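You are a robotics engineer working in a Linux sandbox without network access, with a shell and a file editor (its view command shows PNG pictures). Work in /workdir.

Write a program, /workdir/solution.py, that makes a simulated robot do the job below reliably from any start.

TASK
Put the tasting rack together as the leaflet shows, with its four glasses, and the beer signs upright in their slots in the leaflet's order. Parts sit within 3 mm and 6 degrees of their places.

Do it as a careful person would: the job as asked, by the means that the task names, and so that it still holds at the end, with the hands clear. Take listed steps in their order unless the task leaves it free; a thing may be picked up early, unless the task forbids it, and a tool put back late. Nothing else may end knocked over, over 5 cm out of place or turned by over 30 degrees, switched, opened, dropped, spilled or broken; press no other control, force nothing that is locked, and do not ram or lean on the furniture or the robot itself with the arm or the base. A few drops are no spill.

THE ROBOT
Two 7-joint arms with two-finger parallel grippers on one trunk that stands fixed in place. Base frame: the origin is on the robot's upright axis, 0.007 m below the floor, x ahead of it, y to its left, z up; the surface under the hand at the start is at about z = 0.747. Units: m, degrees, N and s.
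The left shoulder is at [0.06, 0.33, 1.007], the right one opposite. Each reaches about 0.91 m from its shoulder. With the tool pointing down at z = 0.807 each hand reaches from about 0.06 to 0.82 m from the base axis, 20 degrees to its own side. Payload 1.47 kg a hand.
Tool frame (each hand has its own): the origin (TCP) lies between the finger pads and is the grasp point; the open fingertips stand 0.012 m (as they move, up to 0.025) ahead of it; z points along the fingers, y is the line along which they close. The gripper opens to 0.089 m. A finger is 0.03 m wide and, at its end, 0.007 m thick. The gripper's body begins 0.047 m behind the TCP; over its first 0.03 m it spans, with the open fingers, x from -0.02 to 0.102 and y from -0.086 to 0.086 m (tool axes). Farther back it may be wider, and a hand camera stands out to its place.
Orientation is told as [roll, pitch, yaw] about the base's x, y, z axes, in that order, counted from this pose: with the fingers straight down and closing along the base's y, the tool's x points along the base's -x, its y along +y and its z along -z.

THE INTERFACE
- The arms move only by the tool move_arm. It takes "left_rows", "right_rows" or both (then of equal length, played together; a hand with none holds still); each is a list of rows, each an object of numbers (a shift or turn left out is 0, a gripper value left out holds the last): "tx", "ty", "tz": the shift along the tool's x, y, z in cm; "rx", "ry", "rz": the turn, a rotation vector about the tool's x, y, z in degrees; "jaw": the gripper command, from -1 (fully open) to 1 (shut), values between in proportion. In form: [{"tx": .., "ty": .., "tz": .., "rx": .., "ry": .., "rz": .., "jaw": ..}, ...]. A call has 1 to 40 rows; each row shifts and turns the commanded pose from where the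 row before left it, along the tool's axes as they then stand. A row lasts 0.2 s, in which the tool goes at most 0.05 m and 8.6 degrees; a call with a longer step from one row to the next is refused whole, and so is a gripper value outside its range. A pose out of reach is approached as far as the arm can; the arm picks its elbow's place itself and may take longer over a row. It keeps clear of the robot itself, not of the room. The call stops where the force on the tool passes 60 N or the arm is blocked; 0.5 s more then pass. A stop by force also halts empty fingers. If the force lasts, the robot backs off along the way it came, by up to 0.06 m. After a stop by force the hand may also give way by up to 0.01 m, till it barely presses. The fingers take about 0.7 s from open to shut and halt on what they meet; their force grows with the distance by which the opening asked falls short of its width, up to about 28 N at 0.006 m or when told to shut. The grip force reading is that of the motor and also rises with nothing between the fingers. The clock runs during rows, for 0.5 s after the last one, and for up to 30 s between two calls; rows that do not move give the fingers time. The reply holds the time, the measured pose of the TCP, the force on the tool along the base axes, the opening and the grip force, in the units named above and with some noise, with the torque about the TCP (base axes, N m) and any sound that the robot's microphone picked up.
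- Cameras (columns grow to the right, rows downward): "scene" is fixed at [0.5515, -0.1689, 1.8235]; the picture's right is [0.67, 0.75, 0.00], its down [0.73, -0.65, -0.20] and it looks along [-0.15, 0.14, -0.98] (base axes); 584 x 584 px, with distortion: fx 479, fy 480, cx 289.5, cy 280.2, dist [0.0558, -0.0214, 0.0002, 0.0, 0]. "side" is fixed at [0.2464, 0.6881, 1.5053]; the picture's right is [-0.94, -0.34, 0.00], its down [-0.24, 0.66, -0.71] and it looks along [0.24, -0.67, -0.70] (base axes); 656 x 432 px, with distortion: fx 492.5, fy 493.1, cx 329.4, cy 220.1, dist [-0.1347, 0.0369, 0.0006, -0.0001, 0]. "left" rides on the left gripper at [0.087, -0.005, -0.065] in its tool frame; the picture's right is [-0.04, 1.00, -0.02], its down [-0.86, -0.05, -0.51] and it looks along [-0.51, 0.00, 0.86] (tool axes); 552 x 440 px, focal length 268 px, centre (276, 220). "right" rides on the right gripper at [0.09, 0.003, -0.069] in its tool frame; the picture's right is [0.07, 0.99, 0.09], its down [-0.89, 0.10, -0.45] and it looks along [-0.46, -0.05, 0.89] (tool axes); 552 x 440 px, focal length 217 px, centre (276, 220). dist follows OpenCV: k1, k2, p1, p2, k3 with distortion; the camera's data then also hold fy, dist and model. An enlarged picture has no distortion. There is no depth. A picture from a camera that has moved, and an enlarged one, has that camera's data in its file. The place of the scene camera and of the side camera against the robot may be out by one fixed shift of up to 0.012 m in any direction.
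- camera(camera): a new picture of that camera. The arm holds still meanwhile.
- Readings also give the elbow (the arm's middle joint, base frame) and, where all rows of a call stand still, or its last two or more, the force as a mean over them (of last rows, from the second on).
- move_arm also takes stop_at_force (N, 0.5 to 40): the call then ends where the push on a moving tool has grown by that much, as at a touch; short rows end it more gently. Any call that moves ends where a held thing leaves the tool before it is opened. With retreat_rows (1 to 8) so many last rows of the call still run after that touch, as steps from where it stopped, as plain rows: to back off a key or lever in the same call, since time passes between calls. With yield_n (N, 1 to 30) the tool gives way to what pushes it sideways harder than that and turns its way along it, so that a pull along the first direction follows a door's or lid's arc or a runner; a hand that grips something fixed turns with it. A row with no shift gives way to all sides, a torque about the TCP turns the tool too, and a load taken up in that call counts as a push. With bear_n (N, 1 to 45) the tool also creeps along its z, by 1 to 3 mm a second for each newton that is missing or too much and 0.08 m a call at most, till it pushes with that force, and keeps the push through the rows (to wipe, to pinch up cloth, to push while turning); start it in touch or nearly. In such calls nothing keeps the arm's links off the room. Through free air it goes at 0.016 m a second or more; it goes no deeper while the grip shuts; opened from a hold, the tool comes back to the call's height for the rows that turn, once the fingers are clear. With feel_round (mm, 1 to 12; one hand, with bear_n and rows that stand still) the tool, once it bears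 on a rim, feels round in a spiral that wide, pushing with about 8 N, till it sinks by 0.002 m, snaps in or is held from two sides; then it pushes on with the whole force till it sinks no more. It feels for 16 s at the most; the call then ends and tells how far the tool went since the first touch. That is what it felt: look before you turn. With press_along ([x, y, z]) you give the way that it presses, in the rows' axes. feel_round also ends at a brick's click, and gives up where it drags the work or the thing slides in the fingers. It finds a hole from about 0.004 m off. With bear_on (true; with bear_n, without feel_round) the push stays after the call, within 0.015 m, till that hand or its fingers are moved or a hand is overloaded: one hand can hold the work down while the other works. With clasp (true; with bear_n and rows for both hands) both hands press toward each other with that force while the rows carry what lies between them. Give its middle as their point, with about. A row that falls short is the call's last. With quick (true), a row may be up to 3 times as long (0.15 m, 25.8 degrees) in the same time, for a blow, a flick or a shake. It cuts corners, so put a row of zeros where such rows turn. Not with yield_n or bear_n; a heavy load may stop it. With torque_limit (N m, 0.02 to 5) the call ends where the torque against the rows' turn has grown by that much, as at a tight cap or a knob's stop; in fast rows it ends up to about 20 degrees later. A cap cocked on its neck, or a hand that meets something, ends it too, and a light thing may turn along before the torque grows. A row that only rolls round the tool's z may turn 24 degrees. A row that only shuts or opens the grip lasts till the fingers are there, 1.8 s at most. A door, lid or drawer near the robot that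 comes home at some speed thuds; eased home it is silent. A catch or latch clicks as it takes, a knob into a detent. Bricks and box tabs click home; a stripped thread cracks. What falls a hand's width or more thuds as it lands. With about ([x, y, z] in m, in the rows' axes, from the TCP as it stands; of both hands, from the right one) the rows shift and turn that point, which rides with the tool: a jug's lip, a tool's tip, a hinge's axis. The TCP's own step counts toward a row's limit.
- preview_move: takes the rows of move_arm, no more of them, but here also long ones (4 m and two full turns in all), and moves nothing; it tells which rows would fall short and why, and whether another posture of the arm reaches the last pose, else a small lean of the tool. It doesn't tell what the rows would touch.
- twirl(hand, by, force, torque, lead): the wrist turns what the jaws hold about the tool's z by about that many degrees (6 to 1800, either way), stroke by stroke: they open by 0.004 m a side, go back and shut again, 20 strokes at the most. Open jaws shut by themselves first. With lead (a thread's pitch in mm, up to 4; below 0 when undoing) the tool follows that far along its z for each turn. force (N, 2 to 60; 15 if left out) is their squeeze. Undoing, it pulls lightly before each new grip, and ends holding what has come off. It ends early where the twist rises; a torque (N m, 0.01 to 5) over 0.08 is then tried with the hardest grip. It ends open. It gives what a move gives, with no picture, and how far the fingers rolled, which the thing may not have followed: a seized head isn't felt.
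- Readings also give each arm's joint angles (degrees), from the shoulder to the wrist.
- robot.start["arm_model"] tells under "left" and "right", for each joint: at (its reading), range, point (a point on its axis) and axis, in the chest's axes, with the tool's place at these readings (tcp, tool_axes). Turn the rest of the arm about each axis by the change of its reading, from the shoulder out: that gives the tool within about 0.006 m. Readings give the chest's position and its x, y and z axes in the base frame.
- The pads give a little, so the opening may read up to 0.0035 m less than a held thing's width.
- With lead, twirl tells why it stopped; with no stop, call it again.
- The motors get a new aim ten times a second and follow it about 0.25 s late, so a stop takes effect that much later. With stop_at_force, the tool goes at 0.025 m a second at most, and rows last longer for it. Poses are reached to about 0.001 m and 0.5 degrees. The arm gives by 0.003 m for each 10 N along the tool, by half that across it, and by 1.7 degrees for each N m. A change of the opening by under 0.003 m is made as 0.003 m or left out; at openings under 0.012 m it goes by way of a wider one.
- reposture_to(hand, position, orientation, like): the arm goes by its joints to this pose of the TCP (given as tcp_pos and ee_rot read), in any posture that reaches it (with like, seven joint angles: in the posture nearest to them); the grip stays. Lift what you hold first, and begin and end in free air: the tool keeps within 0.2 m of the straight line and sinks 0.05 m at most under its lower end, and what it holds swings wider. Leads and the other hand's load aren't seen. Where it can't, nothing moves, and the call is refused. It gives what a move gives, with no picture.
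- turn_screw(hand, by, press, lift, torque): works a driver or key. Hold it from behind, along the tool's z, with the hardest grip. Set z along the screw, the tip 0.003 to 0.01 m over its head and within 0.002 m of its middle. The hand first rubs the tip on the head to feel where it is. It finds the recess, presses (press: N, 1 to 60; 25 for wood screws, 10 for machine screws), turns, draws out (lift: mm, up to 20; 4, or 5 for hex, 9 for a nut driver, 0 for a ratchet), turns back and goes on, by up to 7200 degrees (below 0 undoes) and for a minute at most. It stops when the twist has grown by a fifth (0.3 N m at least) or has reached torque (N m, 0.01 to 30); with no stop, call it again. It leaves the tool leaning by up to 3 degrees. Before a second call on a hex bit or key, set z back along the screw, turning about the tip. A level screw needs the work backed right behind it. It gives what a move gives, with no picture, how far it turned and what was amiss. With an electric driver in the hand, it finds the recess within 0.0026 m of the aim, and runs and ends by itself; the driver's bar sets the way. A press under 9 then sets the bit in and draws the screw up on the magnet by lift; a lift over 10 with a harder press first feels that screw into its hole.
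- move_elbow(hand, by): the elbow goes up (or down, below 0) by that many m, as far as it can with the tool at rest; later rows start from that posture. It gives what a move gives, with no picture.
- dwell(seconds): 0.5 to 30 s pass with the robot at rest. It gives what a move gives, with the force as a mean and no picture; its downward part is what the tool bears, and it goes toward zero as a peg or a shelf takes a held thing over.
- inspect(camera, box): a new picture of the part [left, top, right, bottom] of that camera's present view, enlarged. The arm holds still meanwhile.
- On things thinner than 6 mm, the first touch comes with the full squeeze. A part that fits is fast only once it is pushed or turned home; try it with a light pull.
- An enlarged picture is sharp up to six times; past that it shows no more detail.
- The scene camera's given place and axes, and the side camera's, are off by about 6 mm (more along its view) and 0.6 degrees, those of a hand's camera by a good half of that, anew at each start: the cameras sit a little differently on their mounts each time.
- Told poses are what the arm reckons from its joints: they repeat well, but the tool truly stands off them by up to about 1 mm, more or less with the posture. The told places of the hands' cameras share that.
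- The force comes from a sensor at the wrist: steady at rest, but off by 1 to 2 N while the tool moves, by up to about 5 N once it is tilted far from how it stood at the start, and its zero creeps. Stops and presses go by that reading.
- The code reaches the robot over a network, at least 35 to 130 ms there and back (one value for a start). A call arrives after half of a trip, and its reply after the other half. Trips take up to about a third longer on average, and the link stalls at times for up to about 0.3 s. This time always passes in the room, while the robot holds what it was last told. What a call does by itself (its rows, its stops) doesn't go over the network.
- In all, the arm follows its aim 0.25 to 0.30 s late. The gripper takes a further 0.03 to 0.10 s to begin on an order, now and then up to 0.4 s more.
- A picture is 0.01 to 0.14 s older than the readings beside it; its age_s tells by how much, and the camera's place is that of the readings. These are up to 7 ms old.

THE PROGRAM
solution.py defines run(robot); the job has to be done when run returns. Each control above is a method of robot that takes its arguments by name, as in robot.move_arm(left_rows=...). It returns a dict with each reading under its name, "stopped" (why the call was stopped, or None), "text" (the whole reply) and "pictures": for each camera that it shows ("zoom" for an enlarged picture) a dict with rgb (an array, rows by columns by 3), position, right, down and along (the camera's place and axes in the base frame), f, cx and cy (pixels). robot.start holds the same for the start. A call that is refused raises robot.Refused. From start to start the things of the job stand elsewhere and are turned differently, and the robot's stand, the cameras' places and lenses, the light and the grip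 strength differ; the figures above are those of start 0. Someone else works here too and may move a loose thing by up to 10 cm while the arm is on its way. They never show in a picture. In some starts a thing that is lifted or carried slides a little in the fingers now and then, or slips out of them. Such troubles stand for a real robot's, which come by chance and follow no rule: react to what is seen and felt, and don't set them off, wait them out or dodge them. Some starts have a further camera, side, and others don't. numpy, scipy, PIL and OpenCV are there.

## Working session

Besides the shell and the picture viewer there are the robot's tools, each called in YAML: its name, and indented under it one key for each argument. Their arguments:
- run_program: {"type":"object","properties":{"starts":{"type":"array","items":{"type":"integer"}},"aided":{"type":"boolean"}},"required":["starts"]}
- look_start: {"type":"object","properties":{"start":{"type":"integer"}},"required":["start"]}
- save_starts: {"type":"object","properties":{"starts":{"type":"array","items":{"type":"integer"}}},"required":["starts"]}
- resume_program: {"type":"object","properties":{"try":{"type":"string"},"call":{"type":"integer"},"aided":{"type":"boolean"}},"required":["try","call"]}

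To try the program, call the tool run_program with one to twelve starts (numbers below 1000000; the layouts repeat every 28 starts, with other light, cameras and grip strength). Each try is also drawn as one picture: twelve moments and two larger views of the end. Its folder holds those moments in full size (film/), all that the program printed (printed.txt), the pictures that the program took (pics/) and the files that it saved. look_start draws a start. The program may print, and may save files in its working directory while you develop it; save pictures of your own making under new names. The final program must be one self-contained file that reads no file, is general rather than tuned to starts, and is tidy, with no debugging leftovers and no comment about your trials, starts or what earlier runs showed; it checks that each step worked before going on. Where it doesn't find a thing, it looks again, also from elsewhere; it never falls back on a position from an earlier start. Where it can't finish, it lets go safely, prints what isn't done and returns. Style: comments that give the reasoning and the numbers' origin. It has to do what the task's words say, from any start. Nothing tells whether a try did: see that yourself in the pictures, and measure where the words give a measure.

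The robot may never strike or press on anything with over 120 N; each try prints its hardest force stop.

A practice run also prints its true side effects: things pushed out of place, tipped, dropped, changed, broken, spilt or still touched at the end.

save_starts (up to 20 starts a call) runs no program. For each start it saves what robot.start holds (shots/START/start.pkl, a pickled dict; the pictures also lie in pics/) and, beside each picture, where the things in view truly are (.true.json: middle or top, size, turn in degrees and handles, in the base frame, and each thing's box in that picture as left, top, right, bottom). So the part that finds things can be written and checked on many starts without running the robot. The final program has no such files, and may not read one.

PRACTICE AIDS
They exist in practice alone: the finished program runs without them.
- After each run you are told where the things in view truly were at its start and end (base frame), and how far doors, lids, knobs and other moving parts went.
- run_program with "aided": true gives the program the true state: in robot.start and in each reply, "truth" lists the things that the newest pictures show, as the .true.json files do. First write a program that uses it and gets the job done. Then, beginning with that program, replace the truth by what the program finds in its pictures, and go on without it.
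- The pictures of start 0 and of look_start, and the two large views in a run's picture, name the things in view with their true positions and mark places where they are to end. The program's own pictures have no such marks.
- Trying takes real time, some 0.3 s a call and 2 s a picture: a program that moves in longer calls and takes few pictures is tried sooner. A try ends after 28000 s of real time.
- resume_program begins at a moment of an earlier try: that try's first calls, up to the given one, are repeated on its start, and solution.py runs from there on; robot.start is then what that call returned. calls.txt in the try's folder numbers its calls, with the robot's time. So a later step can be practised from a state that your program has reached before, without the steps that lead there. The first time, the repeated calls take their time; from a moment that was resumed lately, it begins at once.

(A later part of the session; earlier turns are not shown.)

```bash
cd /workdir && cat src/j_survey.py
```

```text
# ---------------------------------------------------------------------------
# Getting to know the table
# ---------------------------------------------------------------------------

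HAND_MOUNT = spread(3, 3, 5, 0.4, 0.4, 0.4)            # the cameras' errors, as the manual gives them
SCENE_MOUNT = spread(8, 8, 14, 0.6, 0.6, 0.6)
WOBBLE = spread(0.4, 0.4, 0.4, 0.06, 0.06, 0.06)       # the true tool against the told one
# Where the table is looked over, in shares of its half depth and half width.
LOOKOUTS = ((0, 0.5), (0, -0.4), (0, 0.05), (-0.5, 0.65), (0.4, -0.6), (0.5, 0.6), (-0.5, -0.6), (-0.6, -0.05))


class Surveyor(Mover):
    """Finds the things, and gauges the cameras on the paddle."""

    def __init__(self, robot):
        super().__init__(robot)
        self.size = Size(SIZE_ABOUT)
        self.leaflet = Body("leaflet", leaflet_shape(), Size())
        self.paddle = Body("paddle", paddle_shape(), self.size)
        self.block = Body("block", block_shape(), self.size)
        self.rest = Body("rest", Shape(), Size())
        self.rail = Rail(self.size)
        self.uprights = [Upright(self.size) for _ in range(2)]
        self.signs = [Sign(self.size) for _ in STATIONS]
        self.glasses = [Glass(self.size) for _ in STATIONS]
        for part, (x, y, degrees) in zip(self.uprights + self.signs, STOCK):
            part.seat = Seat(self.block.at(x, y, 0, degrees), self.block)
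        self.gauged = []                                # the pictures in which the cameras are gauged
        self.examined = []                              # the spots at which a lost part was looked for

    @property
    def parts(self):
        return [*self.uprights, self.rail, *self.signs, *self.glasses]

    def carry_along(self, holder):
        """Put what sits in the block or on the paddle where that now is. Returns these parts."""
        riders = [part for part in self.parts if part.seat and part.seat.holder is holder]
        for part in riders:
            part.T = part.seat.T
        return riders

    # -- the cameras --------------------------------------------------------

    def gauge(self, view):
        """Add a picture of the paddle to those from which the cameras' true places are worked out."""
        fit([view], [self.paddle], {view.wobble: spread(7, 7, 9, 0.5, 0.5, 0.6)})
        share, count = support([view], self.paddle)
        if share < 0.55 or count < 15:
            view.wobble.T = np.eye(4)
            return False
        self.gauged.append(view)
        priors = {self.paddle: spread(8, 8, 6, 0, 0, 2), self.size: 0.03}
        priors.update({mount: SCENE_MOUNT if camera == "scene" else HAND_MOUNT
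                       for camera, mount in self.rig.mounts.items()})
        priors.update({seen.wobble: WOBBLE for seen in self.gauged})
        fit(self.gauged, [self.paddle], priors, search=False)
        self.table_z = self.paddle.T[2, 3] - BOARD[2] * self.size.mm
        return True

    def find_furniture(self, views):
        self.leaflet.T, self.leaflet.size.mm = leaflet_guess(views, self.table_z)
        self.table = table_box(shaded(views, self.leaflet.solids()), self.table_z)

    def sighting(self, view, guess):
        """The paddle as one picture shows it: how well its edges match, the picture, the paddle."""
        seen = Body("paddle", self.paddle.shape, Size(self.size.mm), guess)
        fit([view], [seen], {seen: spread(12, 8, 0, 0, 0, 2), seen.size: 0.05})
        share, count = support([view], seen)
        return share * count / (count + 15), view, seen

    def first_look(self, views):
        """Find the paddle while the cameras still disagree, so in each picture by itself."""
        for error in [*self.rig.mounts.values(), *(view.wobble for view in views)]:
            error.T = np.eye(4)
        self.table_z, self.size.mm, self.known, self.gauged = TABLE_ABOUT, SIZE_ABOUT, [self.leaflet], []
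        self.find_furniture(views)
        guesses = self.wood_guesses(views, self.paddle, BOARD[2])
        # Any wood matches about a third of the edges.
        sightings = max(([self.sighting(view, guess) for view in views] for guess in guesses),
                        key=lambda found: sum(max(score - 0.33, 0) ** 2 for score, _, _ in found))
        score, _, seen = best_of(sightings)
        if score < 0.62:
            return False
        self.paddle.T, self.size.mm = seen.T, seen.size.mm
        self.known.append(self.paddle)
        for score, view, seen in sightings:
            if score > 0.62:
                offset = inverse(view.told) @ seen.T
                offset[:3, 3] *= self.size.mm / seen.size.mm   # a larger paddle looks the same from farther off
                view.wobble.T = inverse(view.T) @ self.paddle.T @ inverse(offset)
                self.gauge(view)
        return bool(self.gauged)

    def gauge_pose(self, arm, spin, outward, sideways):
        """A pose that looks at the paddle with about this turn and these tilts of the hand (degrees)."""
        samples = np.random.default_rng(0).uniform((-150, 5, 0.25, -30, 0.2), (150, 40, 0.36, 30, 1.1), (300, 5))
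        options = []
        for along, slant, distance, twist, share in samples:
            aim = self.paddle.at(along)[:3, 3]
            ahead = flat((0, 0, 0), arm.bearing(aim))
            tool = tool_pose(aim, yaw_of(ahead) + arm.outward * (spin + twist) * DEG,
                             apply(ahead, (sideways, -outward, 0)) * share * DEG)
            eye = distance * np.array([np.sin(slant * DEG), 0, -np.cos(slant * DEG)])
            tool = tool @ frame(eye - self.rig.brackets[arm.side][:3, 3])
            # The glasses are not known yet, so the fingers stay well above their height.
            if tool[2, 3] > self.table_z + 0.18 and tool[0, 3] > 0.25:
                options.append((tool, abs(along) / 150 + abs(twist) / 60 - 2 * share))
        for tool, _ in cheapest_first(options, lambda option: option[1] + self.strain(arm, option[0])):
            if clearance(skin(hand_boxes(tool, OPEN)), self.obstacles()) > 0.045 and self.route(arm, tool):
                return tool
        return None

    def gauge_cameras(self):
        """Look at the paddle from all round: turns reveal a camera's offset across the tool, tilts along it.

        Returns whether the pictures agree, which they don't if the paddle was moved meanwhile.
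        """
        missed = 0
        for arm in self.arms:
            poses = [(80, 0, 25), (150, 30, 0), (220, -15, 0), (290, 0, -25)]
            for pose in poses[::1 if arm.joints[6] < 0 else -1]:
                tool = self.gauge_pose(arm, *pose)
                if tool is not None:
                    self.travel(arm, tool)
                    missed += not self.gauge(self.rig.close_up(arm.side, self.paddle.corners()[:8], 0.01))
        return missed < 2 and all(norm(view.wobble.T[:3, 3]) < 0.002 and support([view], self.paddle)[0] > 0.45
                                  for view in self.gauged)

    # -- looking ------------------------------------------------------------

    def face(self, arm, spot, radius, stands=LOW_STANDS):
        """Turn a hand's camera on a circle on the table."""
        self.watch(arm, ring(spot, radius), [arm.other.command], need=10, stands=stands)

    def nearer_arm(self, spot):
        return min(self.arms, key=lambda arm: norm(spot - arm.shoulder))

    def look_round(self, spot):
        arm = self.nearer_arm(spot)
        self.face(arm, spot, 0.22, HIGH_STANDS)
        return self.rig.picture(arm.side)

    def pictures_of(self, points, margin):
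        return [self.rig.close_up(camera, points, margin) for camera in Rig.CAMERAS
                if in_sight(self.rig.sight(camera), points) > 0.5]

    def look_closely(self, points, margin, along=0 * Z, inertia=2.0):
        near = self.nearer_arm(points.mean(0))
        self.watch(near, points, [near.other.command], along=along, inertia=inertia)
        self.watch(near.other, points, [near.command], inertia=inertia)
        return self.pictures_of(points, margin)

    def look_over(self, lookout):
        return self.look_round(apply(self.table[0], self.table[1] * (*lookout, 0)))

    def search(self, name, find, views):
        """Try `find` on the pictures, and add new ones from elsewhere till it succeeds."""
        lookouts = list(LOOKOUTS[2:] + LOOKOUTS[:2])
        while not find(views[-6:]):
            if not lookouts:
                raise Mishap(f"the {name} cannot be found")
            views += [self.look_over(lookouts.pop(0)), self.look_over(lookouts.pop(0)), self.rig.picture("scene")]

    def settle(self, views, body, guess, *priors):
        """Fit a body from a guess, with each of the ever looser priors; a looser one has to fit clearly better.

        Returns the share of its edges that is confirmed, less if few are in sight.
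        """
        results = []
        for looseness, prior in enumerate(priors):
            body.T = guess
            fit(views, [body], {body: prior * body.SEEN}, self.others(body))
            share, count = support(views, body, self.others(body))
            results.append((share * count / (count + 6) - 0.08 * looseness, body.T))
        score, body.T = best_of(results)
        return score

    def wood_guesses(self, views, body, height):
        z = self.table_z + height * self.size.mm
        wood = wood_map(shaded(views, solids_of(self.known)), z, self.table)
        return [guess for _, guess in stamp_guesses(wood, body, z, 360 if body is self.paddle else 180)]

    def find_holder(self, views, holder):
        """Find the block or the paddle. Their holes, and what stands in these, tell which way round they lie."""
        bodies = [holder, *self.carry_along(holder)]
        self.known = self.others(*bodies)
        results = []
        for guess in self.wood_guesses(views, holder, BLOCK[2]):
            self.settle(views, holder, guess, spread(10, 10, 0, 0, 0, 3))
            for holder.T in (holder.T, holder.at(degrees=180)):
                self.carry_along(holder)
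                shares = [support(views, body, bodies)[0] for body in bodies]
                results.append(((shares[0] + np.mean(shares)) / 2, holder.T))
        score, holder.T = best_of(results)
        self.carry_along(holder)
        self.known += bodies
        return score > 0.55

    def rail_guesses(self, views):
        """It lies on a rest as thick as itself, or beside that, or aslant on it."""
        return self.wood_guesses(views, self.rail, 1.7 * RAIL[2])[:2]

    def map_rest(self, views, middle):
        """Whatever further wood shows round the rail's first place is its rest, which the fingers must spare."""
        z = self.table_z + RAIL[2] * MM
        wood = wood_map(shaded(views, solids_of(self.known)), z, self.table)
        cells = at_height(GROUND[::2, ::2][wood[::2, ::2] > 0.3], z)
        half = np.array([CELL / MM, CELL / MM, RAIL[2] / 2])
        boxes = [(cell / MM - Z * half, half) for cell in cells if norm(cell - middle) < 0.24]
        self.rest.shape.keep_out = self.rest.shape.patterned = boxes
        self.known = [*self.others(self.rest), self.rest]

    def bare_table(self, points, *without):
        """Where on the table nothing is known to stand."""
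        points = at_height(points[..., :2], self.table_z + 0.01)
        free = box_distance(points, self.table) < -0.01
        for box in self.obstacles(*without):
            free &= box_distance(points, box) > 0.012
        return free

    def glass_guesses(self, views, count):
        """The frames of up to so many glasses that are not known, standing anywhere on the table."""
        probe, middle = Glass(self.size), at_height(self.table[0][:2, 3], self.table_z)
        guesses = scan_guesses(shaded(views, self.leaflet.solids()), probe, middle, norm(self.table[1][:2]),
                               lambda places: self.bare_table(places, self.rest), count + 4)
        results = [(self.settle(views, probe, guess, spread(3, 3, 0, 0, 0, 0)) + match, probe.T)
                   for match, guess in guesses]
        return [T for score, T in distinct(results, count, 0.045) if score > 0.9]

    def find_glasses(self, views):
        missing = [glass for glass in self.glasses if glass not in self.known]
        for glass, glass.T in zip(missing, self.glass_guesses(views, len(missing))):
            self.known.append(glass)
        return all(glass in self.known for glass in self.glasses)

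    # -- parts that are not where they were ---------------------------------

    def busy_spots(self, views, part, middle, radius, apart):
        """Where something unknown shows round `middle`, on the table or on one of the boards; the likeliest first."""
        fields = [strange_edges(view, self.known) for view in views]
        extent = part.extent()
        near = (norm(GROUND - middle[:2]) < radius) & (box_distance(at_height(GROUND, self.table_z), self.table) < 0)
        surfaces, bare = [], near
        for board in {self.paddle, self.block, self.rail} & set(self.known):
            box = board.solids()[0]
            outside = box_distance(at_height(GROUND, box[0][2, 3]), (box[0], box[1] + Z))
            surfaces.append((board.T[2, 3], near & (outside < 0.005)))
            bare = bare & ((outside > -0.015) | (board is self.rail))
        spots = []
        for z, there in [(self.table_z, bare), *surfaces]:
            if there.any():
                busy = busy_map(views, fields, z + extent.min() / 2 + 0.005, np.median(extent) / 2) * there
                spots += [(busy[peak], shift(*GROUND[peak], z)) for peak in peaks(busy, 8)]
        return [spot[:3, 3] for _, spot in distinct(spots, 12, apart)]

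    def resting_guesses(self, views, part, middle):
        """The frames in which the part fits enlarged pictures of a spot fairly well; the best first."""
        fields = [strange_edges(view, self.known) for view in views]
        guesses = [guess for spot in self.busy_spots(views, part, middle, 0.04, 0.015)[:2]
                   for guess in tumbled_guesses(views, fields, part, spot)]
        results = [(self.confirm(views, part, guess), part.T) for _, guess in distinct(guesses, 5, 0.004, 10 * DEG)]
        return [T for score, T in distinct(results, 2, 0.004) if score > 0.6]

    def confirm(self, views, part, guess):
        """Fit a part from a guess, and line the pictures up on it. Returns the share of its edges that they show."""
        views = [copy.copy(view) for view in views]
        for view in views:
            view.wobble = Error()
        self.settle(views, part, guess, part.loose(1.5), part.loose(5))
        # The scene camera was gauged in pictures that were not enlarged, so it is known less well.
        priors = {view.wobble: WOBBLE * (3 if view.mount is self.rig.mounts["scene"] else 1.5) for view in views}
        fit(views, [part], {part: part.loose(0.8) * part.SEEN, **priors}, self.known)
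        share, count = support(views, part, self.known)
        return share * count / (count + 6) * self.plausible(part)

    def plausible(self, part):
        """Whether a part can be where a fit has put it: neither inside something nor the same as another part."""
        middle, extent = part.corners().mean(0), part.extent()
        core = middle + np.outer((-0.2, 0, 0.2), part.T[:3, 2]) * extent[2]
        return (middle[2] > self.table_z
                and clearance(core, self.obstacles(self.rail, self.rest)) > max(extent.min() / 2 - 0.01, 0)
                and all(norm(middle - body.corners().mean(0)) > 0.012 for body in self.known if body.name == part.name))

    def find_part(self, part, guesses):
        """Check the guesses in enlarged pictures. One that is in doubt gets a second look, from elsewhere."""
        for guess in guesses:
            score = self.confirm(self.look_closely(part.corners(guess), 0.03), part, guess)
            if 0.55 < score <= part.PROOF:
                views = self.look_closely(part.corners(), 0.03, along=2 * part.T[:3, 1], inertia=-3.0)
                score = self.confirm(views, part, part.T)
            if score > part.PROOF:
                part.T = part.alike()[0]
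                self.known.append(part)
                return True
        return False

    def find_fallen(self, views, part, middle, radius):
        """Look for a part round `middle`. No spot is examined more than twice."""
        if (part is self.rail and self.find_part(part, self.rail_guesses(views))
                or part in self.glasses and self.find_part(part, self.glass_guesses(views, 1))):
            return True
        spots = [spot for spot in self.busy_spots(views, part, middle, radius, 0.035)
                 if sum(norm(spot - other) < 0.025 for other in self.examined) < 2]
        for spot in spots[:3]:
            self.examined.append(spot)
            close = self.look_closely(ring(spot + 0.01 * Z, part.extent().max() / 2), 0.035)
            if self.find_part(part, self.resting_guesses(close, part, spot)):
                if part in self.signs:
                    self.find_top(part)
                return True
        return False

    def locate(self, part, likely=()):
        """Find a part anew: where it was, all round there, where else it is likely to be, all over the table."""
        middle, part.seat = at_height(part.T[:2, 3], self.table_z), None
        self.known, self.examined = self.others(part), []
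        if self.find_part(part, [part.T] + [T for T in likely if norm(T[:2, 3] - middle[:2]) < 0.03]):
            return
        near = self.nearer_arm(middle)
        for radius in (0.14, 0.26):                     # it may have been moved by 10 cm, or bounced farther
            for arm in (near, near.other):
                self.face(arm, middle, radius)
            if self.find_fallen(self.pictures_of(middle[None], radius + 0.03), part, middle, radius):
                return
        if not self.find_part(part, likely):
            self.search(part.name, lambda views: views and self.find_fallen(views[-3:], part, middle, np.inf), [])

    def find_top(self, sign):
        """A fallen sign is nearly square and looks the same either way up, but for its lettering."""
        arm = self.nearer_arm(sign.T[:3, 3])
        self.watch(arm, sign.corners(), [arm.other.command], need=10, along=2 * sign.T[:3, 1])
        views = self.pictures_of(sign.corners(), 0.015)
        _, sign.T = best_of([(self.settle(views, sign, guess, sign.loose(1)), sign.T)
                             for guess in (sign.T, sign.T @ sign.about_middle(90 * Y))])
        if sum(lettering_height(view, sign, self.others(sign)) for view in views) < 0:
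            sign.T = sign.T @ sign.about_middle(180 * Y)

    # -- the leaflet --------------------------------------------------------

    def read_leaflet(self, camera, approach):
        """The colours of the signs in the drawing of the finished rack, from the handle on, or None."""
        panel = np.array([self.leaflet.at(x, y, 1)[:3, 3] for x in np.linspace(*PANEL[0], 8)[1:-1]
                          for y in np.linspace(*PANEL[1], 6)[1:-1]])
        if approach:
            arm = self.rig.arms[camera]
            self.watch(arm, panel, [arm.other.command], need=10, inertia=-3.0)
        if in_sight(self.rig.sight(camera), panel) < 0.9:
            return None
        return drawn_signs(self.rig.close_up(camera, panel, 0.04), self.leaflet)

    def sign_colours(self, stands):
        """The four signs' colours in one picture, or None."""
        tops = np.array([sign.at(x, 0, 40)[:3, 3] for sign in self.signs for x in (-20, 20)])
        arm = self.nearer_arm(tops.mean(0))
        self.watch(arm, tops, [arm.other.command], need=10, stands=stands)
        view = self.rig.close_up(arm.side, tops, 0.05)
        self.settle([view], self.block, self.block.T, spread(2, 2, 0, 0, 0, 1))
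        self.carry_along(self.block)
        if min(self.settle([view], sign, sign.T, spread(0.7, 0.7, 0, 3, 0, 1.5)) for sign in self.signs) < 0.4:
            return None
        colours = [top_colour(view, sign, self.known) for sign in self.signs]
        return None if any(colour is None for colour in colours) else np.array(colours)

    def order_signs(self):
        """Sort the signs as drawn. The best pairing does not depend on a camera's colour cast or gain."""
        readers = [("scene", False), ("left", False), ("right", False), ("left", True), ("right", True)]
        for reader, stands in zip(2 * readers, itertools.cycle((LOW_STANDS, HIGH_STANDS))):
            drawn = self.read_leaflet(*reader)
            if drawn is None:
                continue
            seen = self.sign_colours(stands)
            if seen is None:
                self.find_stock([self.rig.picture(camera) for camera in Rig.CAMERAS])
                continue
            likeness = tints(drawn) @ tints(seen).T
            (first, order), (second, _) = sorted(((likeness[range(4), order].sum(), order)
                                                  for order in itertools.permutations(range(4))), reverse=True)[:2]
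            if first > 0.88 and first - second > 0.1:   # 1 for a perfect match
                self.signs = [self.signs[k] for k in order]
                return
        raise Mishap("the signs cannot be matched with the leaflet")

    def find_stock(self, views):
        """Find the block, and any upright or sign that is not in its slot there."""
        self.search("block", lambda newest: self.find_holder(newest, self.block), views)
        for part in self.carry_along(self.block):
            share, count = support(views[-6:], part, self.known)
            if share < 0.3 and count > 10:
                self.locate(part)

    def gauge_scene(self, views):
        """The arms may have hidden the paddle from the scene camera so far. The last picture is that camera's."""
        self.gauge(views[-1])
        return any(view.mount is views[-1].mount for view in self.gauged)

    def survey(self):
        views = list(self.rig.first.values())
        for arm in self.arms:
            self.untwist(arm)
        for _ in range(3):
            self.search("paddle", self.first_look, views)
            agreed = self.gauge_cameras()
            views = (views if agreed else []) + [*map(self.look_over, LOOKOUTS[:2]), self.rig.picture("scene")]
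            if agreed:
                break
        self.search("paddle", self.gauge_scene, views)
        self.find_furniture(views[-6:])
        self.find_stock(views)
        self.search("rail", lambda newest: self.find_part(self.rail, self.rail_guesses(newest)), views)
        self.map_rest(views[-6:], self.rail.T[:3, 3])
        self.search("fourth glass", self.find_glasses, views)
        self.order_signs()
```

```bash
cd /workdir && cat src/i_parts.py src/a_geom.py
```

```text
# ---------------------------------------------------------------------------
# The loose parts, and how a hand can hold them
# ---------------------------------------------------------------------------

class Seat:
    """A place for a part: a hole in the paddle or the block, which moves with it, or a spot on the table."""

    def __init__(self, T, holder=None):
        self.holder, self.local = holder, T
        if holder:                                      # kept in nominal mm, as the kit's size may not be final
            self.local = inverse(holder.T) @ T
            self.local[:3, 3] /= holder.size.mm

    @property
    def T(self):
        if self.holder:
            return self.holder.at(*self.local[:3, 3]) @ frame(rotation=self.local[:3, :3])
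        return self.local

    def turned(self, degrees):
        return Seat(self.T @ turn(Z * degrees * DEG), self.holder)


class Grasp:
    """A hold on a part, from where the fingertips end and how the hand is turned and then tilted.

    `room` is left beside each open finger. With `low`, the tips go down to what the part lies on.
    With `roll`, it is the same hold turned in a flat part's plane.
    """

    def __init__(self, part, tips, degrees, tilt, width, cost, room=0.008, low=False, roll=0):
        mm = part.size.mm
        self.width, self.cost, self.room, self.low = width * mm, cost, room, low
        self.T = (part.about_middle(Y * roll) @ tool_pose(np.multiply(tips, mm), degrees * DEG)
                  @ turn(Y * tilt * DEG) @ shift(z=-fingertip(self.width)))
        self.kind = (degrees, tilt, roll)


def tilt_cost(tilt):
    return abs(tilt) / 30 + (tilt / 30) ** 2


class Part(Body):
    DEPTH = 0.0                 # how far it sinks into its place (mm)
    TURNS = (0, 180)            # the turns at which it fits its place
    TILTS = (0, 12, -12, 24, -24, 36, -36)              # of the hand about its closing line, for reach
    FLIPS = ()                  # the turns that put it upside down and yet change nothing
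    RESTS = ()                  # the turns with which it can rest on a level surface; the first two are steady
    PROOF = 0.62                # the share of its edges that other things' edges don't match by chance

    def __init__(self, name, shape, size):
        super().__init__(name, shape, size)
        self.seat = None        # where it sits in the block or on the paddle, if it does
        self.middle = (shape.solids + shape.keep_out)[0][0]

    def grasps(self):
        """The holds on it as it stands."""
        raise NotImplementedError

    def fallen_grasps(self):
        """Further holds, for when it lies or leans."""
        return []

    def hovering(self, T):
        """A frame raised from its seat, so that the part waits 9 mm over its hole."""
        return shift(z=self.DEPTH * self.size.mm + 0.009) @ T

    def with_hole(self, seat):
        """The points to be seen while it is aimed: its corners, and the rim of the hole below them."""
        corners = self.corners(self.hovering(seat.T))
        return np.r_[corners, at_height(corners[:, :2], corners[:, 2].min() - 0.008)]

    def about_middle(self, degrees):
        """A turn about its middle, by a rotation vector in its own axes."""
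        return frame(self.middle * self.size.mm) @ turn(degrees * DEG) @ frame(-self.middle * self.size.mm)

    def alike(self):
        """The frames that describe it as it lies, the most upright one first."""
        return sorted([self.T] + [self.T @ self.about_middle(flip) for flip in self.FLIPS], key=lean_of)

    def extent(self):
        return np.ptp(self.corners(np.eye(4)), axis=0)

    def loose(self, mm):
        """A spread in which each shift and each turn moves its corners by about so many mm."""
        half = self.extent() / 2
        return mm * MM * np.r_[1, 1, 1, 1 / np.sqrt(dot(half, half) - half ** 2)]

    def doubt(self):
        """How far off it may be from where it was last seen. In a slot it can do little but lean."""
        return spread(1, 1, 0.3, 3, 0.5, 2) if self.seat else self.loose(2)

    def resting(self, rest, position, degrees):
        """Its frame as it rests on the level of `position`, with its middle over that."""
        T = flat((0, 0, 0), degrees * DEG) @ turn(rest * DEG)
        ends = apply(T, [end for line in self.shape.lines for end in line[:2]]) * self.size.mm
        return frame(position - [*apply(T, self.middle * self.size.mm)[:2], ends[:, 2].min()]) @ T

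    def sits_in(self, seat):
        """Whether it is down in that hole. The hole then keeps it in place better than a picture can tell."""
        off = inverse(seat.T) @ self.T
        twist = abs(wrap(yaw_of(off), np.pi)) * self.SEEN[5]
        return abs(off[2, 3]) < 0.0022 and norm(off[:2, 3]) < 0.0035 and max(lean_of(off), twist) < 4 * DEG

    def side_grasps(self, z, width, deep, cost, **options):
        """Holds across a part that lies, with the fingers' corners `deep` below its middle.

        A hand that leans toward the part's top can stand it up by leaning the other way.
        """
        grasps = []
        for degrees, tilt, side in itertools.product((90, 270), (36, 45, 54, 72, 90, 108, 126, 144), (-1, 1)):
            # A finger is 30 mm wide, and its corners are rounded by 5 mm.
            corner = (10 * abs(np.cos(tilt * DEG)) + 5 - 5 * np.sin(tilt * DEG)) * MM / self.size.mm
            y = -side * np.sin(degrees * DEG) * (deep - corner)
            grasps.append(Grasp(self, (0, y, z), degrees, side * tilt, width, cost + abs(tilt - 45) / 90, **options))
        return grasps


class FlatPart(Part):
    RESTS = (0 * X, 90 * X, 90 * Y)
    PROOF = 0.77

    def fallen_grasps(self):
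        """By its faces from any side, or by either pair of its edges."""
        wide, thick, high = self.extent() / self.size.mm
        grasps = [Grasp(self, self.middle, degrees, tilt, thick, 3)
                  for degrees in self.TURNS for tilt in range(45, 316, 15)]
        for (roll, width), off in itertools.product(((0, wide), (90, high)), (0, -9, 9)):
            grasps += self.side_grasps(self.middle[2] + off, width, thick / 2 - 1, 4 + abs(off) / 9,
                                       room=0.005, low=True, roll=roll)
        return grasps


class Upright(FlatPart):
    DEPTH = TENON[1]
    FLIPS = (180 * Y,)

    def __init__(self, size):
        super().__init__("upright", upright_shape(), size)

    def grasps(self):
        """By its faces, which squares it with the hand, or else by its edges."""
        wide, thick, _ = UPRIGHT
        holds = [(28, 0, thick, 0.0), (22, 90, wide, 0.5)]
        return [Grasp(self, (0, 0, z), degrees + turned, tilt, width, cost + tilt_cost(tilt))
                for z, degrees, width, cost in holds for turned in self.TURNS for tilt in self.TILTS]


class Sign(FlatPart):
    DEPTH = SIGN_DEPTH

    def __init__(self, size):
        super().__init__("sign", sign_shape(), size)

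    def grasps(self):
        """By its faces, as deep as the rail beside the slots allows, or else by its edges."""
        wide, thick, _ = SIGN
        holds = [(z, 0, thick, z / 100) for z in (15, 19, 22)] + [(14, 90, wide, 0.8)]
        return [Grasp(self, (0, 0, z), degrees + turned, tilt, width, cost + tilt_cost(tilt))
                for z, degrees, width, cost in holds for turned in self.TURNS for tilt in self.TILTS]


class Rail(Part):
    DEPTH = TENON[1]
    FLIPS = (180 * X,)
    RESTS = (0 * X,)

    def __init__(self, size):
        super().__init__("rail", rail_shape(), size)

    def doubt(self):
        return spread(3, 3, 2, 2, 0.7, 1)

    def space_below(self):
        """What it roofs over, as far down as the uprights reach."""
        half = np.array([*RAIL[:2], UPRIGHT[2]]) / 2
        return self.placed([(-Z * (RAIL[2] + half[2]), half)], self.T)

    def grasps(self):
        """Across its width; or by the web between two holes, where the hand can lean out for reach."""
        across = [Grasp(self, (x, 0, z), degrees, 0, RAIL[1], abs(x) / 50 + (z + 10) / 5, room=0.005)
                  for x in range(-68, 69, 17) for z in (-10, -7.5) for degrees in (0, 180)]
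        # The flat fingers touch a round hole with their edges, 15 mm from their middle.
        web = STATIONS[0] - STATIONS[1] - 2 * np.sqrt(HOLE_RADIUS ** 2 - (0.015 / self.size.mm) ** 2)
        return across + [
            Grasp(self, (x, 0, abs(tilt) / 6 - 11), degrees, tilt, web, 1 + abs(x) / 50 + (tilt / 15) ** 2, room=0.01)
            for x in (-68, 0, 68) for degrees in (90, 270) for tilt in (0, 10, -10, 18, -18, 26, -26)]


class Glass(Part):
    DEPTH = UPRIGHT[2] + RAIL[2]
    TURNS = range(0, 360, 30)
    RESTS = (0 * X, 85.8 * X)                           # a lying cone's axis rises toward the rim
    SEEN = np.array([1, 1, 1, 1, 1, 0])

    def __init__(self, size):
        super().__init__("glass", GlassShape(), size)

    def alike(self):
        """Its turn about its own axis doesn't matter: the frame with a level x serves for all."""
        axis = self.T[:3, 2]
        if lean_of(self.T) < 3 * DEG:
            return [frame(self.T[:3, 3])]
        return [flat(self.T[:3, 3], np.arctan2(axis[0], -axis[1])) @ turn(X * lean_of(self.T))]

    def doubt(self):
        return spread(4, 4, 0.5, 0, 0, 0) if lean_of(self.T) < 0.5 * DEG else spread(4, 4, 2, 2, 4, 0)

    def grasps(self):
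        """Round the part that stays above the rail."""
        return [Grasp(self, (0, 0, 68), degrees, tilt, 2 * GLASS[1], tilt_cost(tilt), room=0.01)
                for degrees in self.TURNS for tilt in self.TILTS]

    def fallen_grasps(self):
        return self.side_grasps(68, 2 * GLASS[1] - 2, 14, 4)
"""Assembles the tasting rack in the leaflet's steps: uprights, rail, beer signs, glasses.

The holes have only 1.3 mm of play, less than the cameras' told places are off. So the cameras are first
gauged on the paddle, and each thing is then measured by fitting its shape to the edges in enlarged pictures.
One hand carries a part while the other one watches it from the side. Nothing is pushed in: at any touch the
part is lifted and aimed anew. Each step is checked, and a part that slips or is moved is searched for.
"""

import collections
import contextlib
import copy
import itertools

import cv2
import numpy as np
from scipy.spatial.transform import Rotation

MM = 0.001
DEG = np.pi / 180
X, Y, Z = np.eye(3)


# ---------------------------------------------------------------------------
# Frames (4 x 4 matrices; metres and radians throughout)
# ---------------------------------------------------------------------------

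def frame(position=(0, 0, 0), rotation=None):
    T = np.eye(4)
    T[:3, 3] = position
    if rotation is not None:
        T[:3, :3] = rotation
    return T


def shift(x=0.0, y=0.0, z=0.0):
    return frame((x, y, z))


def turn(vector):
    return frame(rotation=Rotation.from_rotvec(vector).as_matrix())


def flat(position, yaw):
    """A level frame at this position."""
    return frame(position) @ turn(Z * yaw)


def nudge(six):
    """The frame of a shift (first three) and a rotation vector (last three)."""
    return frame(six[:3]) @ turn(six[3:])


def six_of(T):
    return np.r_[T[:3, 3], Rotation.from_matrix(T[:3, :3]).as_rotvec()]


def inverse(T):
    return frame(-T[:3, :3].T @ T[:3, 3], T[:3, :3].T)


def apply(T, points):
    return np.asarray(points) @ T[:3, :3].T + T[:3, 3]


def yaw_of(T):
    return np.arctan2(T[1, 0], T[0, 0])


def lean_of(T):
    """The angle between a frame's z and the vertical."""
    return np.arccos(np.clip(T[2, 2], -1, 1))


def wrap(angle, period=2 * np.pi):
    return (angle + period / 2) % period - period / 2


def norm(v):
    return np.linalg.norm(v, axis=-1)


def unit(v):
    return v / np.maximum(norm(v), 1e-12)[..., None]


def dot(a, b):
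    return (a * b).sum(-1)


def ring(centre, radius):
    """Twelve points on a level circle."""
    return np.array([apply(flat(centre, degrees * DEG), X * radius) for degrees in range(0, 360, 30)])


def best_of(scored):
    """The tuple with the highest first item."""
    return max(scored, key=lambda item: item[0])


def spread(x, y, z, rx, ry, rz):
    """Standard deviations of a pose along and about its own axes, given in mm and degrees."""
    return np.array([x * MM, y * MM, z * MM, rx * DEG, ry * DEG, rz * DEG])
```

```bash
cd /workdir && cp -r src bak/src7 && cat dev/under.py dev/dbg.py && grep -n "def lettering_height" -A32 src/e_find.py && cat src/f_arm.py
```

```text
# practice only: with all signs in, take one out again and let it fall toward the rail
wrapm(Planner,'stroke',None,lambda P,c,r: log('STROKE',r[0].side,'axis',np.round(P.job.paddle.T[:3,:3].T@r[1][:3,2],2),'y',np.round(P.job.paddle.T[:3,:3].T@r[1][:3,1],2),'way',np.round(P.job.paddle.T[:3,:3].T@r[2]/MM)))
wrapm(Planner,'first_leg',lambda P,s: P.fallen and (snap('plan',[],part=P.part),log('LIES#%d'%(len(REC)-1),np.round(apply(inverse(P.job.paddle.T),P.part.corners().mean(0))/P.job.size.mm),np.round(P.part.T[2,:3],1))))
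_st=Planner.stroke
def stroke(P):
    if ST.get('nostroke') and P.job.rail.seat.holder: raise Impasse('no stroke on purpose')
    return _st(P)
Planner.stroke=stroke
wrapm(Assembler,'dig_out',lambda J,s:log('STROKE dig out'))
_ia=Assembler.install_all
def install_all(J,places):
    places=list(places); _ia(J,places)
    if places[0][0].name!='sign': return
    rng=np.random.default_rng(int(J.paddle.T[0,3]*1e7))
    for n,k in enumerate(rng.permutation(4)):
        ST['nostroke']=n==0
        p,seat=places[k]
        try:
            leg=Planner(J,p,collections.Counter()).first_leg(seat); arm=leg.arm; p.T=leg.source
            J.pick(arm,p,leg.grasp)
            d=np.array([rng.uniform(-4,4),rng.uniform(3,7),rng.uniform(8,30)])*MM
            T=J.paddle.T@frame(d)@inverse(J.paddle.T)@p.T
            T=frame(T[:3,3])@turn(J.paddle.T[:3,:3]@np.array([-9,rng.uniform(-6,6),rng.uniform(-5,5)])*DEG)@frame(rotation=T[:3,:3])
            while clearance(skin(hand_boxes(T@inverse(arm.in_hand),arm.width+0.014)),J.obstacles(p))<0.002: T=shift(z=0.002)@T
            J.go(arm,straight(arm.command,T@inverse(arm.in_hand),0.005)); arm.load=None
            J.go(arm,[arm.command]*3,arm.width+0.014)
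            log('DROP',k,np.round(d/MM))
        except Mishap: pass
        J.free_hands()
        r=J.install(p,seat,lost=True) or J.dig_out(p) and J.install(p,seat); log('INSTALLED',r); print('installed',r)
    raise Mishap('end of the drop test')
Assembler.install_all=install_all

import pickle,time,traceback,sys
np.set_printoptions(precision=3,suppress=True,linewidth=200)
LOG=open('log.txt','w'); REC=[]; ST=dict(truth=[],t=0,n=0,J=None)
def log(*a): print('%4d %5.0f'%(ST['n'],ST['t']),*a,file=LOG,flush=True)
def mmdeg(T):
    s=six_of(T); return np.round(np.r_[s[:3]/MM,s[3:]/DEG],1)
def camname(v): return [c for c,m in ST['J'].rig.mounts.items() if m is v.mount][0]
def pack(v):
    if 'pack' not in v._derived: v._derived['pack']=cv2.imencode('.png',v.rgb)[1]
    return dict(rgb=v._derived['pack'],told=v.told,focal=v.focal,centre=v.centre,dist=v.distortion,cam=camname(v),wobble=v.wobble.T,screens=v.screens)
class Spy:
    def __init__(s,r): s._r=r; s.start=r.start; s.Refused=r.Refused
    def __getattr__(s,n):
        f=getattr(s._r,n)
        def g(**k):
            ST['n']+=1; r=f(**k)
            if 'time' in r: ST['t']=r['time']; ST['last']=r
            if r.get('truth') and n in('camera','inspect'): ST['truth']=[t for t in ST['truth'] if ST.get('tn')==ST['n']-1]+r['truth']; ST['tn']=ST['n']
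            return r
        return g
def edge(a):
    J=ST['J']
    if J.table is None: return 0
    l=apply(inverse(J.table[0]),a.posture.centres[2:]); return -(np.maximum(l[:,0]-J.table[1][0],np.abs(l[:,1])-J.table[1][1])+a.posture.radii[2:]).max()/MM
_f=Arm.follow
def follow(self,poses,width=None,**o):
    if not poses: return None
    r=_f(self,poses,width,**o); p=Posture(self.shoulder,self.tool); L=ST['last']
    log('   ',self.side[0],len(poses),np.round(self.tool[:3,3],4),'e',mmdeg(inverse(poses[-1])@self.tool)[:3],'w%.1f'%(self.width/MM),'F',np.array(L[self.side+'_ft_force']),'M',L[self.side+'_wrist_torque'],'spin %.0f'%(p.spin/DEG),'elb %.0f'%((self.posture.elbow-p.elbow)[1]*self.outward/MM),'edge %.0f'%edge(self),'j3 %.0f j6 %.0f'%(self.joints[2],self.joints[5]),'gap %.0f'%(self.posture.gap(self.other.posture)/MM),o or '',(r or '')[:200],[l for l in L['text'].split('\n') if 'sound' in l or 'heard' in l] or '')
    return r
Arm.follow=follow
def bodies_of(J): return [J.leaflet,J.paddle,J.block,J.rest,J.rail,*J.uprights,*J.signs,*J.glasses]
def snap(tag,views,**k):
    J=ST['J']; B=bodies_of(J)
    REC.append(dict(tag=tag,n=ST['n'],views=[pack(v) for v in views],T=[b.T for b in B],known=[b in J.known for b in B],mounts={c:m.T for c,m in J.rig.mounts.items()},size=J.size.mm,lsize=J.leaflet.size.mm,table=J.table,table_z=J.table_z,truth=ST['truth'],**{a:(B.index(b) if isinstance(b,Body) else b) for a,b in k.items()}))
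def terr(b):
    c=b.corners(); c=(c.min(0)+c.max(0))/2
    T=[t for t in ST['truth'] if t['name'].endswith(b.name)]
    return min((np.round((c-t['centre'])/MM,1) for t in T),key=norm) if T else ''
def wrapm(cls,name,pre=None,post=None):
    f=getattr(cls,name)
    def g(self,*a,**k):
        c=pre(self,*a,**k) if pre else None
        r=f(self,*a,**k)
        if post: post(self,c,r,*a,**k)
        return r
    setattr(cls,name,g)
def sup(J,views,b): return [(camname(v)[0],'%.2f/%d'%support([v],b,J.known)) for v in views]
def pre_m(J,views,part,*loose): snap('measure',views,part=part,prior=loose); return part.T
wrapm(Assembler,'measure',pre_m,lambda J,T,r,views,part,*a: log('  measure#%d'%(len(REC)-1),part.name,mmdeg(inverse(T)@part.T),sup(J,views,part),terr(part)))
def pre_h(J,views,h): snap('holder',views,part=h); return h.T
wrapm(Assembler,'follow_holder',pre_h,lambda J,T,r,views,h: log('  '+h.name+'#%d'%(len(REC)-1),mmdeg(inverse(T)@h.T)[[0,1,5]],sup(J,views,h),[mmdeg(v.wobble.T)[:3] for v in views]))
wrapm(Planner,'first_leg',None,lambda P,c,r,seat: r and log('PLAN',P.part.name,'%.2f'%r.cost,r.arm.side,'w%.0f'%(r.grasp.width/MM),r.grasp.kind,np.round(r.grasp.T[:3,3]/MM),'from',r.source[:3,3],'to',r.seat.T[:3,3],r.seat.holder and r.seat.holder.name,'RELAY'*int(norm(r.seat.T[:3,3]-seat.T[:3,3])>0.002)))
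wrapm(Assembler,'inspect',None,lambda J,c,r,part,seat: log('SITS',part.name,mmdeg(inverse(seat.T)@part.T),bool(part.seat)))
wrapm(Arm,'reposture',None,lambda a,c,r,q: log('    repost',a.side[0],q,a.joints,a.tool[:3,3]))
def pre_c(J,views,p,g):
    if ST.get('fp'): p.T=g; snap('guess',views,part=p)
wrapm(Surveyor,'confirm',pre_c,lambda J,c,r,views,p,g: ST.get('fp') and log('   guess#%d'%(len(REC)-1),'%.2f'%r,p.T[:3,3],np.round(p.T[2,:3],2),''.join(camname(v)[0] for v in views),terr(p)))
wrapm(Surveyor,'find_part',lambda J,*a:ST.update(fp=1),lambda J,c,r,p,*a:(ST.update(fp=0),r and log('FOUND',p.name,p.T[:3,3],np.round(p.T[2,:3],1),terr(p))))
wrapm(Surveyor,'resting_guesses',lambda J,v,p,*a:snap('resting',v,part=p,args=a),lambda J,c,r,v,p,*a:log('resting#%d'%(len(REC)-1),a[0],len(r)))
wrapm(Surveyor,'find_fallen',lambda J,v,p,*a:(snap('fallen',v,part=p,args=a),log('fallen#%d'%(len(REC)-1),a[1])))
for n in ('find_holder','find_glasses','first_look'):
    wrapm(Surveyor,n,lambda J,v,*a,n=n,**k:snap(n,v,**({'part':a[0],'args':a[1:]} if a else {})),lambda J,c,r,v,*a,n=n,**k: log(n+'#%d'%(len(REC)-1),r,len(v),(a[0].name,a[0].T[:3,3],'lean %.0f'%(lean_of(a[0].T)/DEG),sup(J,v,a[0]),terr(a[0])) if a else ''))
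wrapm(Surveyor,'read_leaflet',None,lambda J,c,r,*a: log('leaflet',a,None if r is None else np.round(r).tolist()))
wrapm(Surveyor,'sign_colours',None,lambda J,c,r,*a: log('colours',None if r is None else np.round(r).tolist()))
_ds=drawn_signs
def drawn_signs(v,l): snap('leaflet',[v]); return _ds(v,l)
_lh=lettering_height
def lettering_height(v,s,b): snap('lettering',[v],part=s); r=_lh(v,s,b); log('lettering#%d'%(len(REC)-1),r); return r
wrapm(Surveyor,'gauge_cameras',None,lambda J,c,r: log('gauged',r,len(J.gauged),'size %.4f z %.4f'%(J.size.mm/MM,J.table_z),'wob',np.max([np.abs(mmdeg(v.wobble.T)) for v in J.gauged],0)))
wrapm(Surveyor,'gauge',lambda J,v:snap('gauge',[v]),lambda J,c,r,v: log('  gauge#%d'%(len(REC)-1),r,sup(J,[v],J.paddle),mmdeg(v.wobble.T),mmdeg(v.mount.T),'size %.4f z %.4f'%(J.size.mm/MM,J.table_z)))
wrapm(Mover,'__init__',lambda J,r: ST.update(J=J))
wrapm(Assembler,'review',None,lambda J,c,r: log('review',r))
wrapm(Mishap,'__init__',lambda m,*a: log('MISHAP',*a))
def verdict(robot):
    J=ST['J']; TR={}
    for c in ('scene','left','right'):
        for t in robot.camera(camera=c).get('truth') or []: TR[t['name'],tuple(t['centre'])]=t
    TR=list(TR.values()); P=[t for t in TR if 'paddle' in t['name']]
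    if not P: return 'no truth'
    mm=J.size.mm; yaw=yaw_of(J.paddle.T); U=[t['centre'] for t in TR if 'upright' in t['name']]
    if len(U)==2: yaw+=wrap(np.arctan2(*np.subtract(*U)[1::-1])-yaw,np.pi)
    F=flat([*P[0]['centre'][:2],P[0]['foot_top_z'][1]],yaw)@shift(x=-41*mm)
    if len(U)==2:
        d=apply(inverse(F),np.mean(U,0))-np.array([0,RACK_Y,21])*mm
        if norm(d)<0.003: F=F@shift(*d[:2])
    want={'upright':[(x,RACK_Y,21) for x in(-MORTISE_X,MORTISE_X)],'rail':[(0,RACK_Y,48.1)],'sign':[(x,SLOT_Y,12.4) for x in STATIONS],'glass':[(x,RACK_Y,47.3) for x in STATIONS]}
    out=[]; order=''; ok=abs(wrap(yaw/DEG-P[0]['yaw'],180))<2
    for n,W in want.items():
        C=[t for t in TR if t['name'].endswith(n)]; e=[]
        for w in W:
            if not C: e.append(999); continue
            d=[norm(apply(inverse(F),t['centre'])-np.array(w)*mm)/MM for t in C]; t=C[int(np.argmin(d))]
            e.append(round(min(d),1)); ok&=t['tilt']<=5 or (n in('upright','rail') and t['tilt']>=175)
            if n=='sign': order+=t['name'][0]+('/%d'%t['tilt'] if t['tilt'] else '')
        out.append(n[0]+str(e)); ok&=max(e)<3
    return ('OK ' if ok else 'BAD ')+order+' '+' '.join(out).replace('np.float64','')
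_run=run
def run(robot):
    t0=time.process_time()
    try: _run(Spy(robot))
    except Exception as e:
        log(traceback.format_exc()); print('CRASH',repr(e))
    log('cpu',time.process_time()-t0)
    pickle.dump(REC,open('rec.pkl','wb'))
    v=verdict(robot); log('VERDICT',v); print(v)
339:def lettering_height(view, sign, bodies):
340-    """How far above a sign's middle its lettering lies, weighed by how well the picture shows that.
341-
342-    The lettering is centred on the part that shows in a slot.
343-    """
344-    box, half = sign.solids()[0]
345-    heights, eye = np.linspace(-0.85, 0.85, 60), apply(inverse(box), view.T[:3, 3])
346-    spots = apply(box, half * [[(x, np.sign(eye[1]), z) for x in np.linspace(-0.8, 0.8, 60)] for z in heights])
347-    face = view.colours(view.project(spots)).sum(-1)
348-    # Along a row of letters the brightness changes quickly, under a shadow slowly.
349-    busy = (face - cv2.blur(face, (15, 1))).std(1)
350-    lettered = heights[busy >= busy.min() + 0.45 * np.ptp(busy)]
351-    free = in_sight(view, spots.reshape(-1, 3), solids_of(bodies))
352-    return np.clip((lettered.min() + lettered.max()) / 2, -0.2, 0.2) * free ** 4 * abs(eye[1]) / norm(eye) ** 3
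353-
354-
355-def tints(colours):
356-    """Red against green, green against blue and lightness, each relative to the set's."""
357-    red, green, blue = np.log(colours + 12).T
358-    features = np.c_[red - green, 0.7 * (green - blue), 0.25 * (red + green)]
359-    features -= features.mean(0)
360-    return features / np.linalg.norm(features)


# ---------------------------------------------------------------------------
# The arms
# ---------------------------------------------------------------------------

ROW_SHIFT, ROW_TURN = 0.045, 8.0 * DEG                 # a little under a row's limits
ROW_KEYS = ("tx", "ty", "tz", "rx", "ry", "rz")


class Mishap(Exception):
    """A step did not work out; the job looks again and tries anew."""


class Impasse(Mishap):
    """No safe motion was found, so the same plan need not be tried again."""


def tool_pose(position, yaw, swing=(0, 0, 0)):
    """Fingers down, turned about the vertical, then tilted by a rotation vector."""
    return frame(position) @ turn(swing) @ turn(Z * yaw) @ FINGERS_DOWN


def straight(start, goal, step):
    """Poses from after `start` up to `goal`, at most `step` apart."""
    change = six_of(inverse(start) @ goal)
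    count = int(max(norm(change[:3]) / step, norm(change[3:]) / ROW_TURN)) + 1
    return [start @ nudge(change * k / count) for k in range(1, count + 1)]


class Arm:
    def __init__(self, robot, side):
        start = robot.start
        self.robot, self.side, self.model = robot, side, start["arm_model"][side]
        self.chest = frame(start["chest position"], np.transpose(start["chest axes"]))
        self.shoulder = apply(self.chest, self.model["point"][0])
        self.outward = np.sign(self.shoulder[1])
        self.read(start)
        # Rows count from the commanded pose, which no reply tells, so it is kept here.
        self.command = self.tool
        self.other = None
        self.load, self.in_hand = None, None            # the held body and its frame in the tool's

    def read(self, reply):
        def value(name):
            return np.array(reply[f"{self.side}_{name}"])

        rotation = Rotation.from_euler("xyz", value("ee_rot"), degrees=True).as_matrix()
        self.tool = frame(value("tcp_pos"), rotation) @ FINGERS_DOWN
        self.width, self.joints = float(value("width")), value("joint angles")
        self.posture = Posture(self.shoulder, self.tool, value("elbow"))

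    def boxes(self):
        return hand_boxes(self.tool, self.width) + self.posture.boxes()

    def bearing(self, position):
        return np.arctan2(*(position - self.shoulder)[1::-1])

    def coordinates(self, tool):
        """Position, turn against the arm's bearing (counted from the last joint's stop) and tilt."""
        spin = Posture(self.shoulder, tool).spin
        if abs(wrap(spin)) < 20 * DEG:                  # only the joint's reading tells which stop is near
            spin = np.pi + self.outward * self.joints[6] * DEG
        pivot = np.cross(-Z, tool[:3, 2])
        swing = unit(pivot) * np.arctan2(norm(pivot), -tool[2, 2])
        against = yaw_of(turn(-swing) @ tool @ FINGERS_DOWN) - self.bearing(tool[:3, 3])
        return np.r_[tool[:3, 3], spin + wrap(against - spin), swing]

    def sweep(self, start, goal, bow=0.0):
        """Poses on the way to `goal`, which turn so as not to pass the last joint's stop.

        With a `bow` of 1, the middle of the way lies 16 cm further forward, and the fingers point down there.
        """
        first, last = self.coordinates(start), self.coordinates(goal)

        def pose(share):
            c = first + share * (last - first)
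            c += 4 * share * (1 - share) * bow * np.r_[0.16, 0, 0, 0, -c[4:]]
            return tool_pose(c[:3], c[3] + self.bearing(c[:3]), c[4:])

        shares = np.linspace(0, 1, 9)
        steps = np.array([six_of(inverse(pose(a)) @ pose(b)) for a, b in zip(shares, shares[1:])])
        rows = np.r_[0, np.cumsum(np.maximum(norm(steps[:, :3]) / ROW_SHIFT, norm(steps[:, 3:]) / ROW_TURN) + 1e-9)]
        # Two shorter rows at each end ease the motion in and out.
        count = int(rows[-1] / 0.95) + 3
        pace = np.minimum(np.minimum(np.arange(1, count + 1), np.arange(count, 0, -1)), 3)
        return [pose(share) for share in np.interp(np.cumsum(pace) / pace.sum(), rows / rows[-1], shares)]

    def follow(self, poses, width=None, **options):
        """Move through the poses, one a row. Returns why the arm stopped short, or None."""
        for first in range(0, len(poses), 40):
            rows = []
            for pose in poses[first:first + 40]:
                step = six_of(inverse(self.command) @ pose) * np.repeat([100, 1 / DEG], 3)
                rows.append(dict(zip(ROW_KEYS, step.tolist())))
                if width is not None:
                    rows[-1]["jaw"] = float(np.clip(1 - 2 * width / OPEN, -1, 1))
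                self.command = pose
            before = self.tool
            try:
                reply = self.robot.move_arm(**{f"{self.side}_rows": rows}, **options)
            except self.robot.Refused as refusal:
                self.command = self.tool
                return str(refusal)
            self.update(reply)
            miss = six_of(inverse(self.command) @ self.tool)
            if reply["stopped"] or norm(miss[:3]) > 0.008:
                self.command = self.tool                # the robot now aims at where it is
                return reply["stopped"] or "it ended elsewhere"
            # The kept pose drifts with the way gone, while a reading is always good to about 0.5 mm.
            trust = min(0.3 + norm(self.tool[:3, 3] - before[:3, 3]) / 0.3, 1)
            self.command = self.command @ nudge(miss * np.repeat([trust, 0.3], 3))
        return None

    def update(self, reply):
        for arm in (self, self.other):
            arm.read(reply)
            if arm.load:
                arm.load.T = arm.tool @ arm.in_hand
                if arm.width < 0.0012:                  # the thinnest part, less what the pads give
                    arm.load = None

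    def chain(self, joints):
        """The tool's pose at these joint angles, and each joint's axis (a point and a direction)."""
        T, axes = self.chest, []
        for point, axis, angle in zip(self.model["point"], self.model["axis"], (joints - self.model["at"]) * DEG):
            axes.append((apply(T, point), T[:3, :3] @ axis))
            T = T @ frame(point) @ turn(np.multiply(axis, angle)) @ frame(np.negative(point))
        return T @ frame(self.model["tcp"], np.transpose(self.model["tool_axes"])), np.array(axes)

    def solve(self, joints, tool, rounds, fixed=()):
        """Joint angles that come nearer to a tool pose by the least change, with the `fixed` ones left alone."""
        for _ in range(rounds):
            T, axes = self.chain(joints)
            slopes = np.c_[np.cross(axes[:, 1], T[:3, 3] - axes[:, 0]), axes[:, 1]].T
            slopes[:, fixed] = 0
            miss = np.r_[tool[:3, 3] - T[:3, 3], six_of(tool @ inverse(T))[3:]]
            step = np.linalg.solve(slopes.T @ slopes + 0.05 ** 2 * np.eye(7), slopes.T @ miss) / DEG
            joints = joints + step / max(np.abs(step).max() / 20, 1)
        return joints

    def foresee(self, poses):
        """The joint angles along a path. Rows change them as little as they can, and so let the elbow drift."""
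        joints = self.joints
        for pose in poses:
            joints = self.solve(joints, pose, 2)
            yield joints

    def untwisting(self, tolerated):
        """Joint angles, 30 degrees apart, that bring the elbow up while the tool stays about where it is.

        The elbow is up with the third joint at zero. Far off that, it swings out or the first joint meets its stop.
        """
        if abs(self.joints[2]) < tolerated:
            return []
        goal = np.array([self.bearing(self.tool[:3, 3]) / DEG, 0, 0, 90, 0, 90, self.joints[6]])
        goal = self.solve(goal, self.tool, 40, [2])
        if abs(goal[4] - self.joints[4]) > 60:          # the wrist would flip over
            return []
        count = int(np.abs(goal - self.joints).max() / 30) + 1
        postures = [self.solve(joints, self.tool, 2, [0]) for joints in np.linspace(self.joints, goal, count + 1)[1:]]
        return [np.r_[joints[:6], np.clip(joints[6], -158, 158)] for joints in postures]   # short of its stops

    def reposture(self, joints):
        tool = self.chain(joints)[0]
        angles = Rotation.from_matrix((tool @ FINGERS_DOWN)[:3, :3]).as_euler("xyz", degrees=True)
        self.update(self.robot.reposture_to(hand=self.side, position=tool[:3, 3].tolist(),
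                                            orientation=angles.tolist(), like=joints.tolist()))
        self.command = self.tool
```

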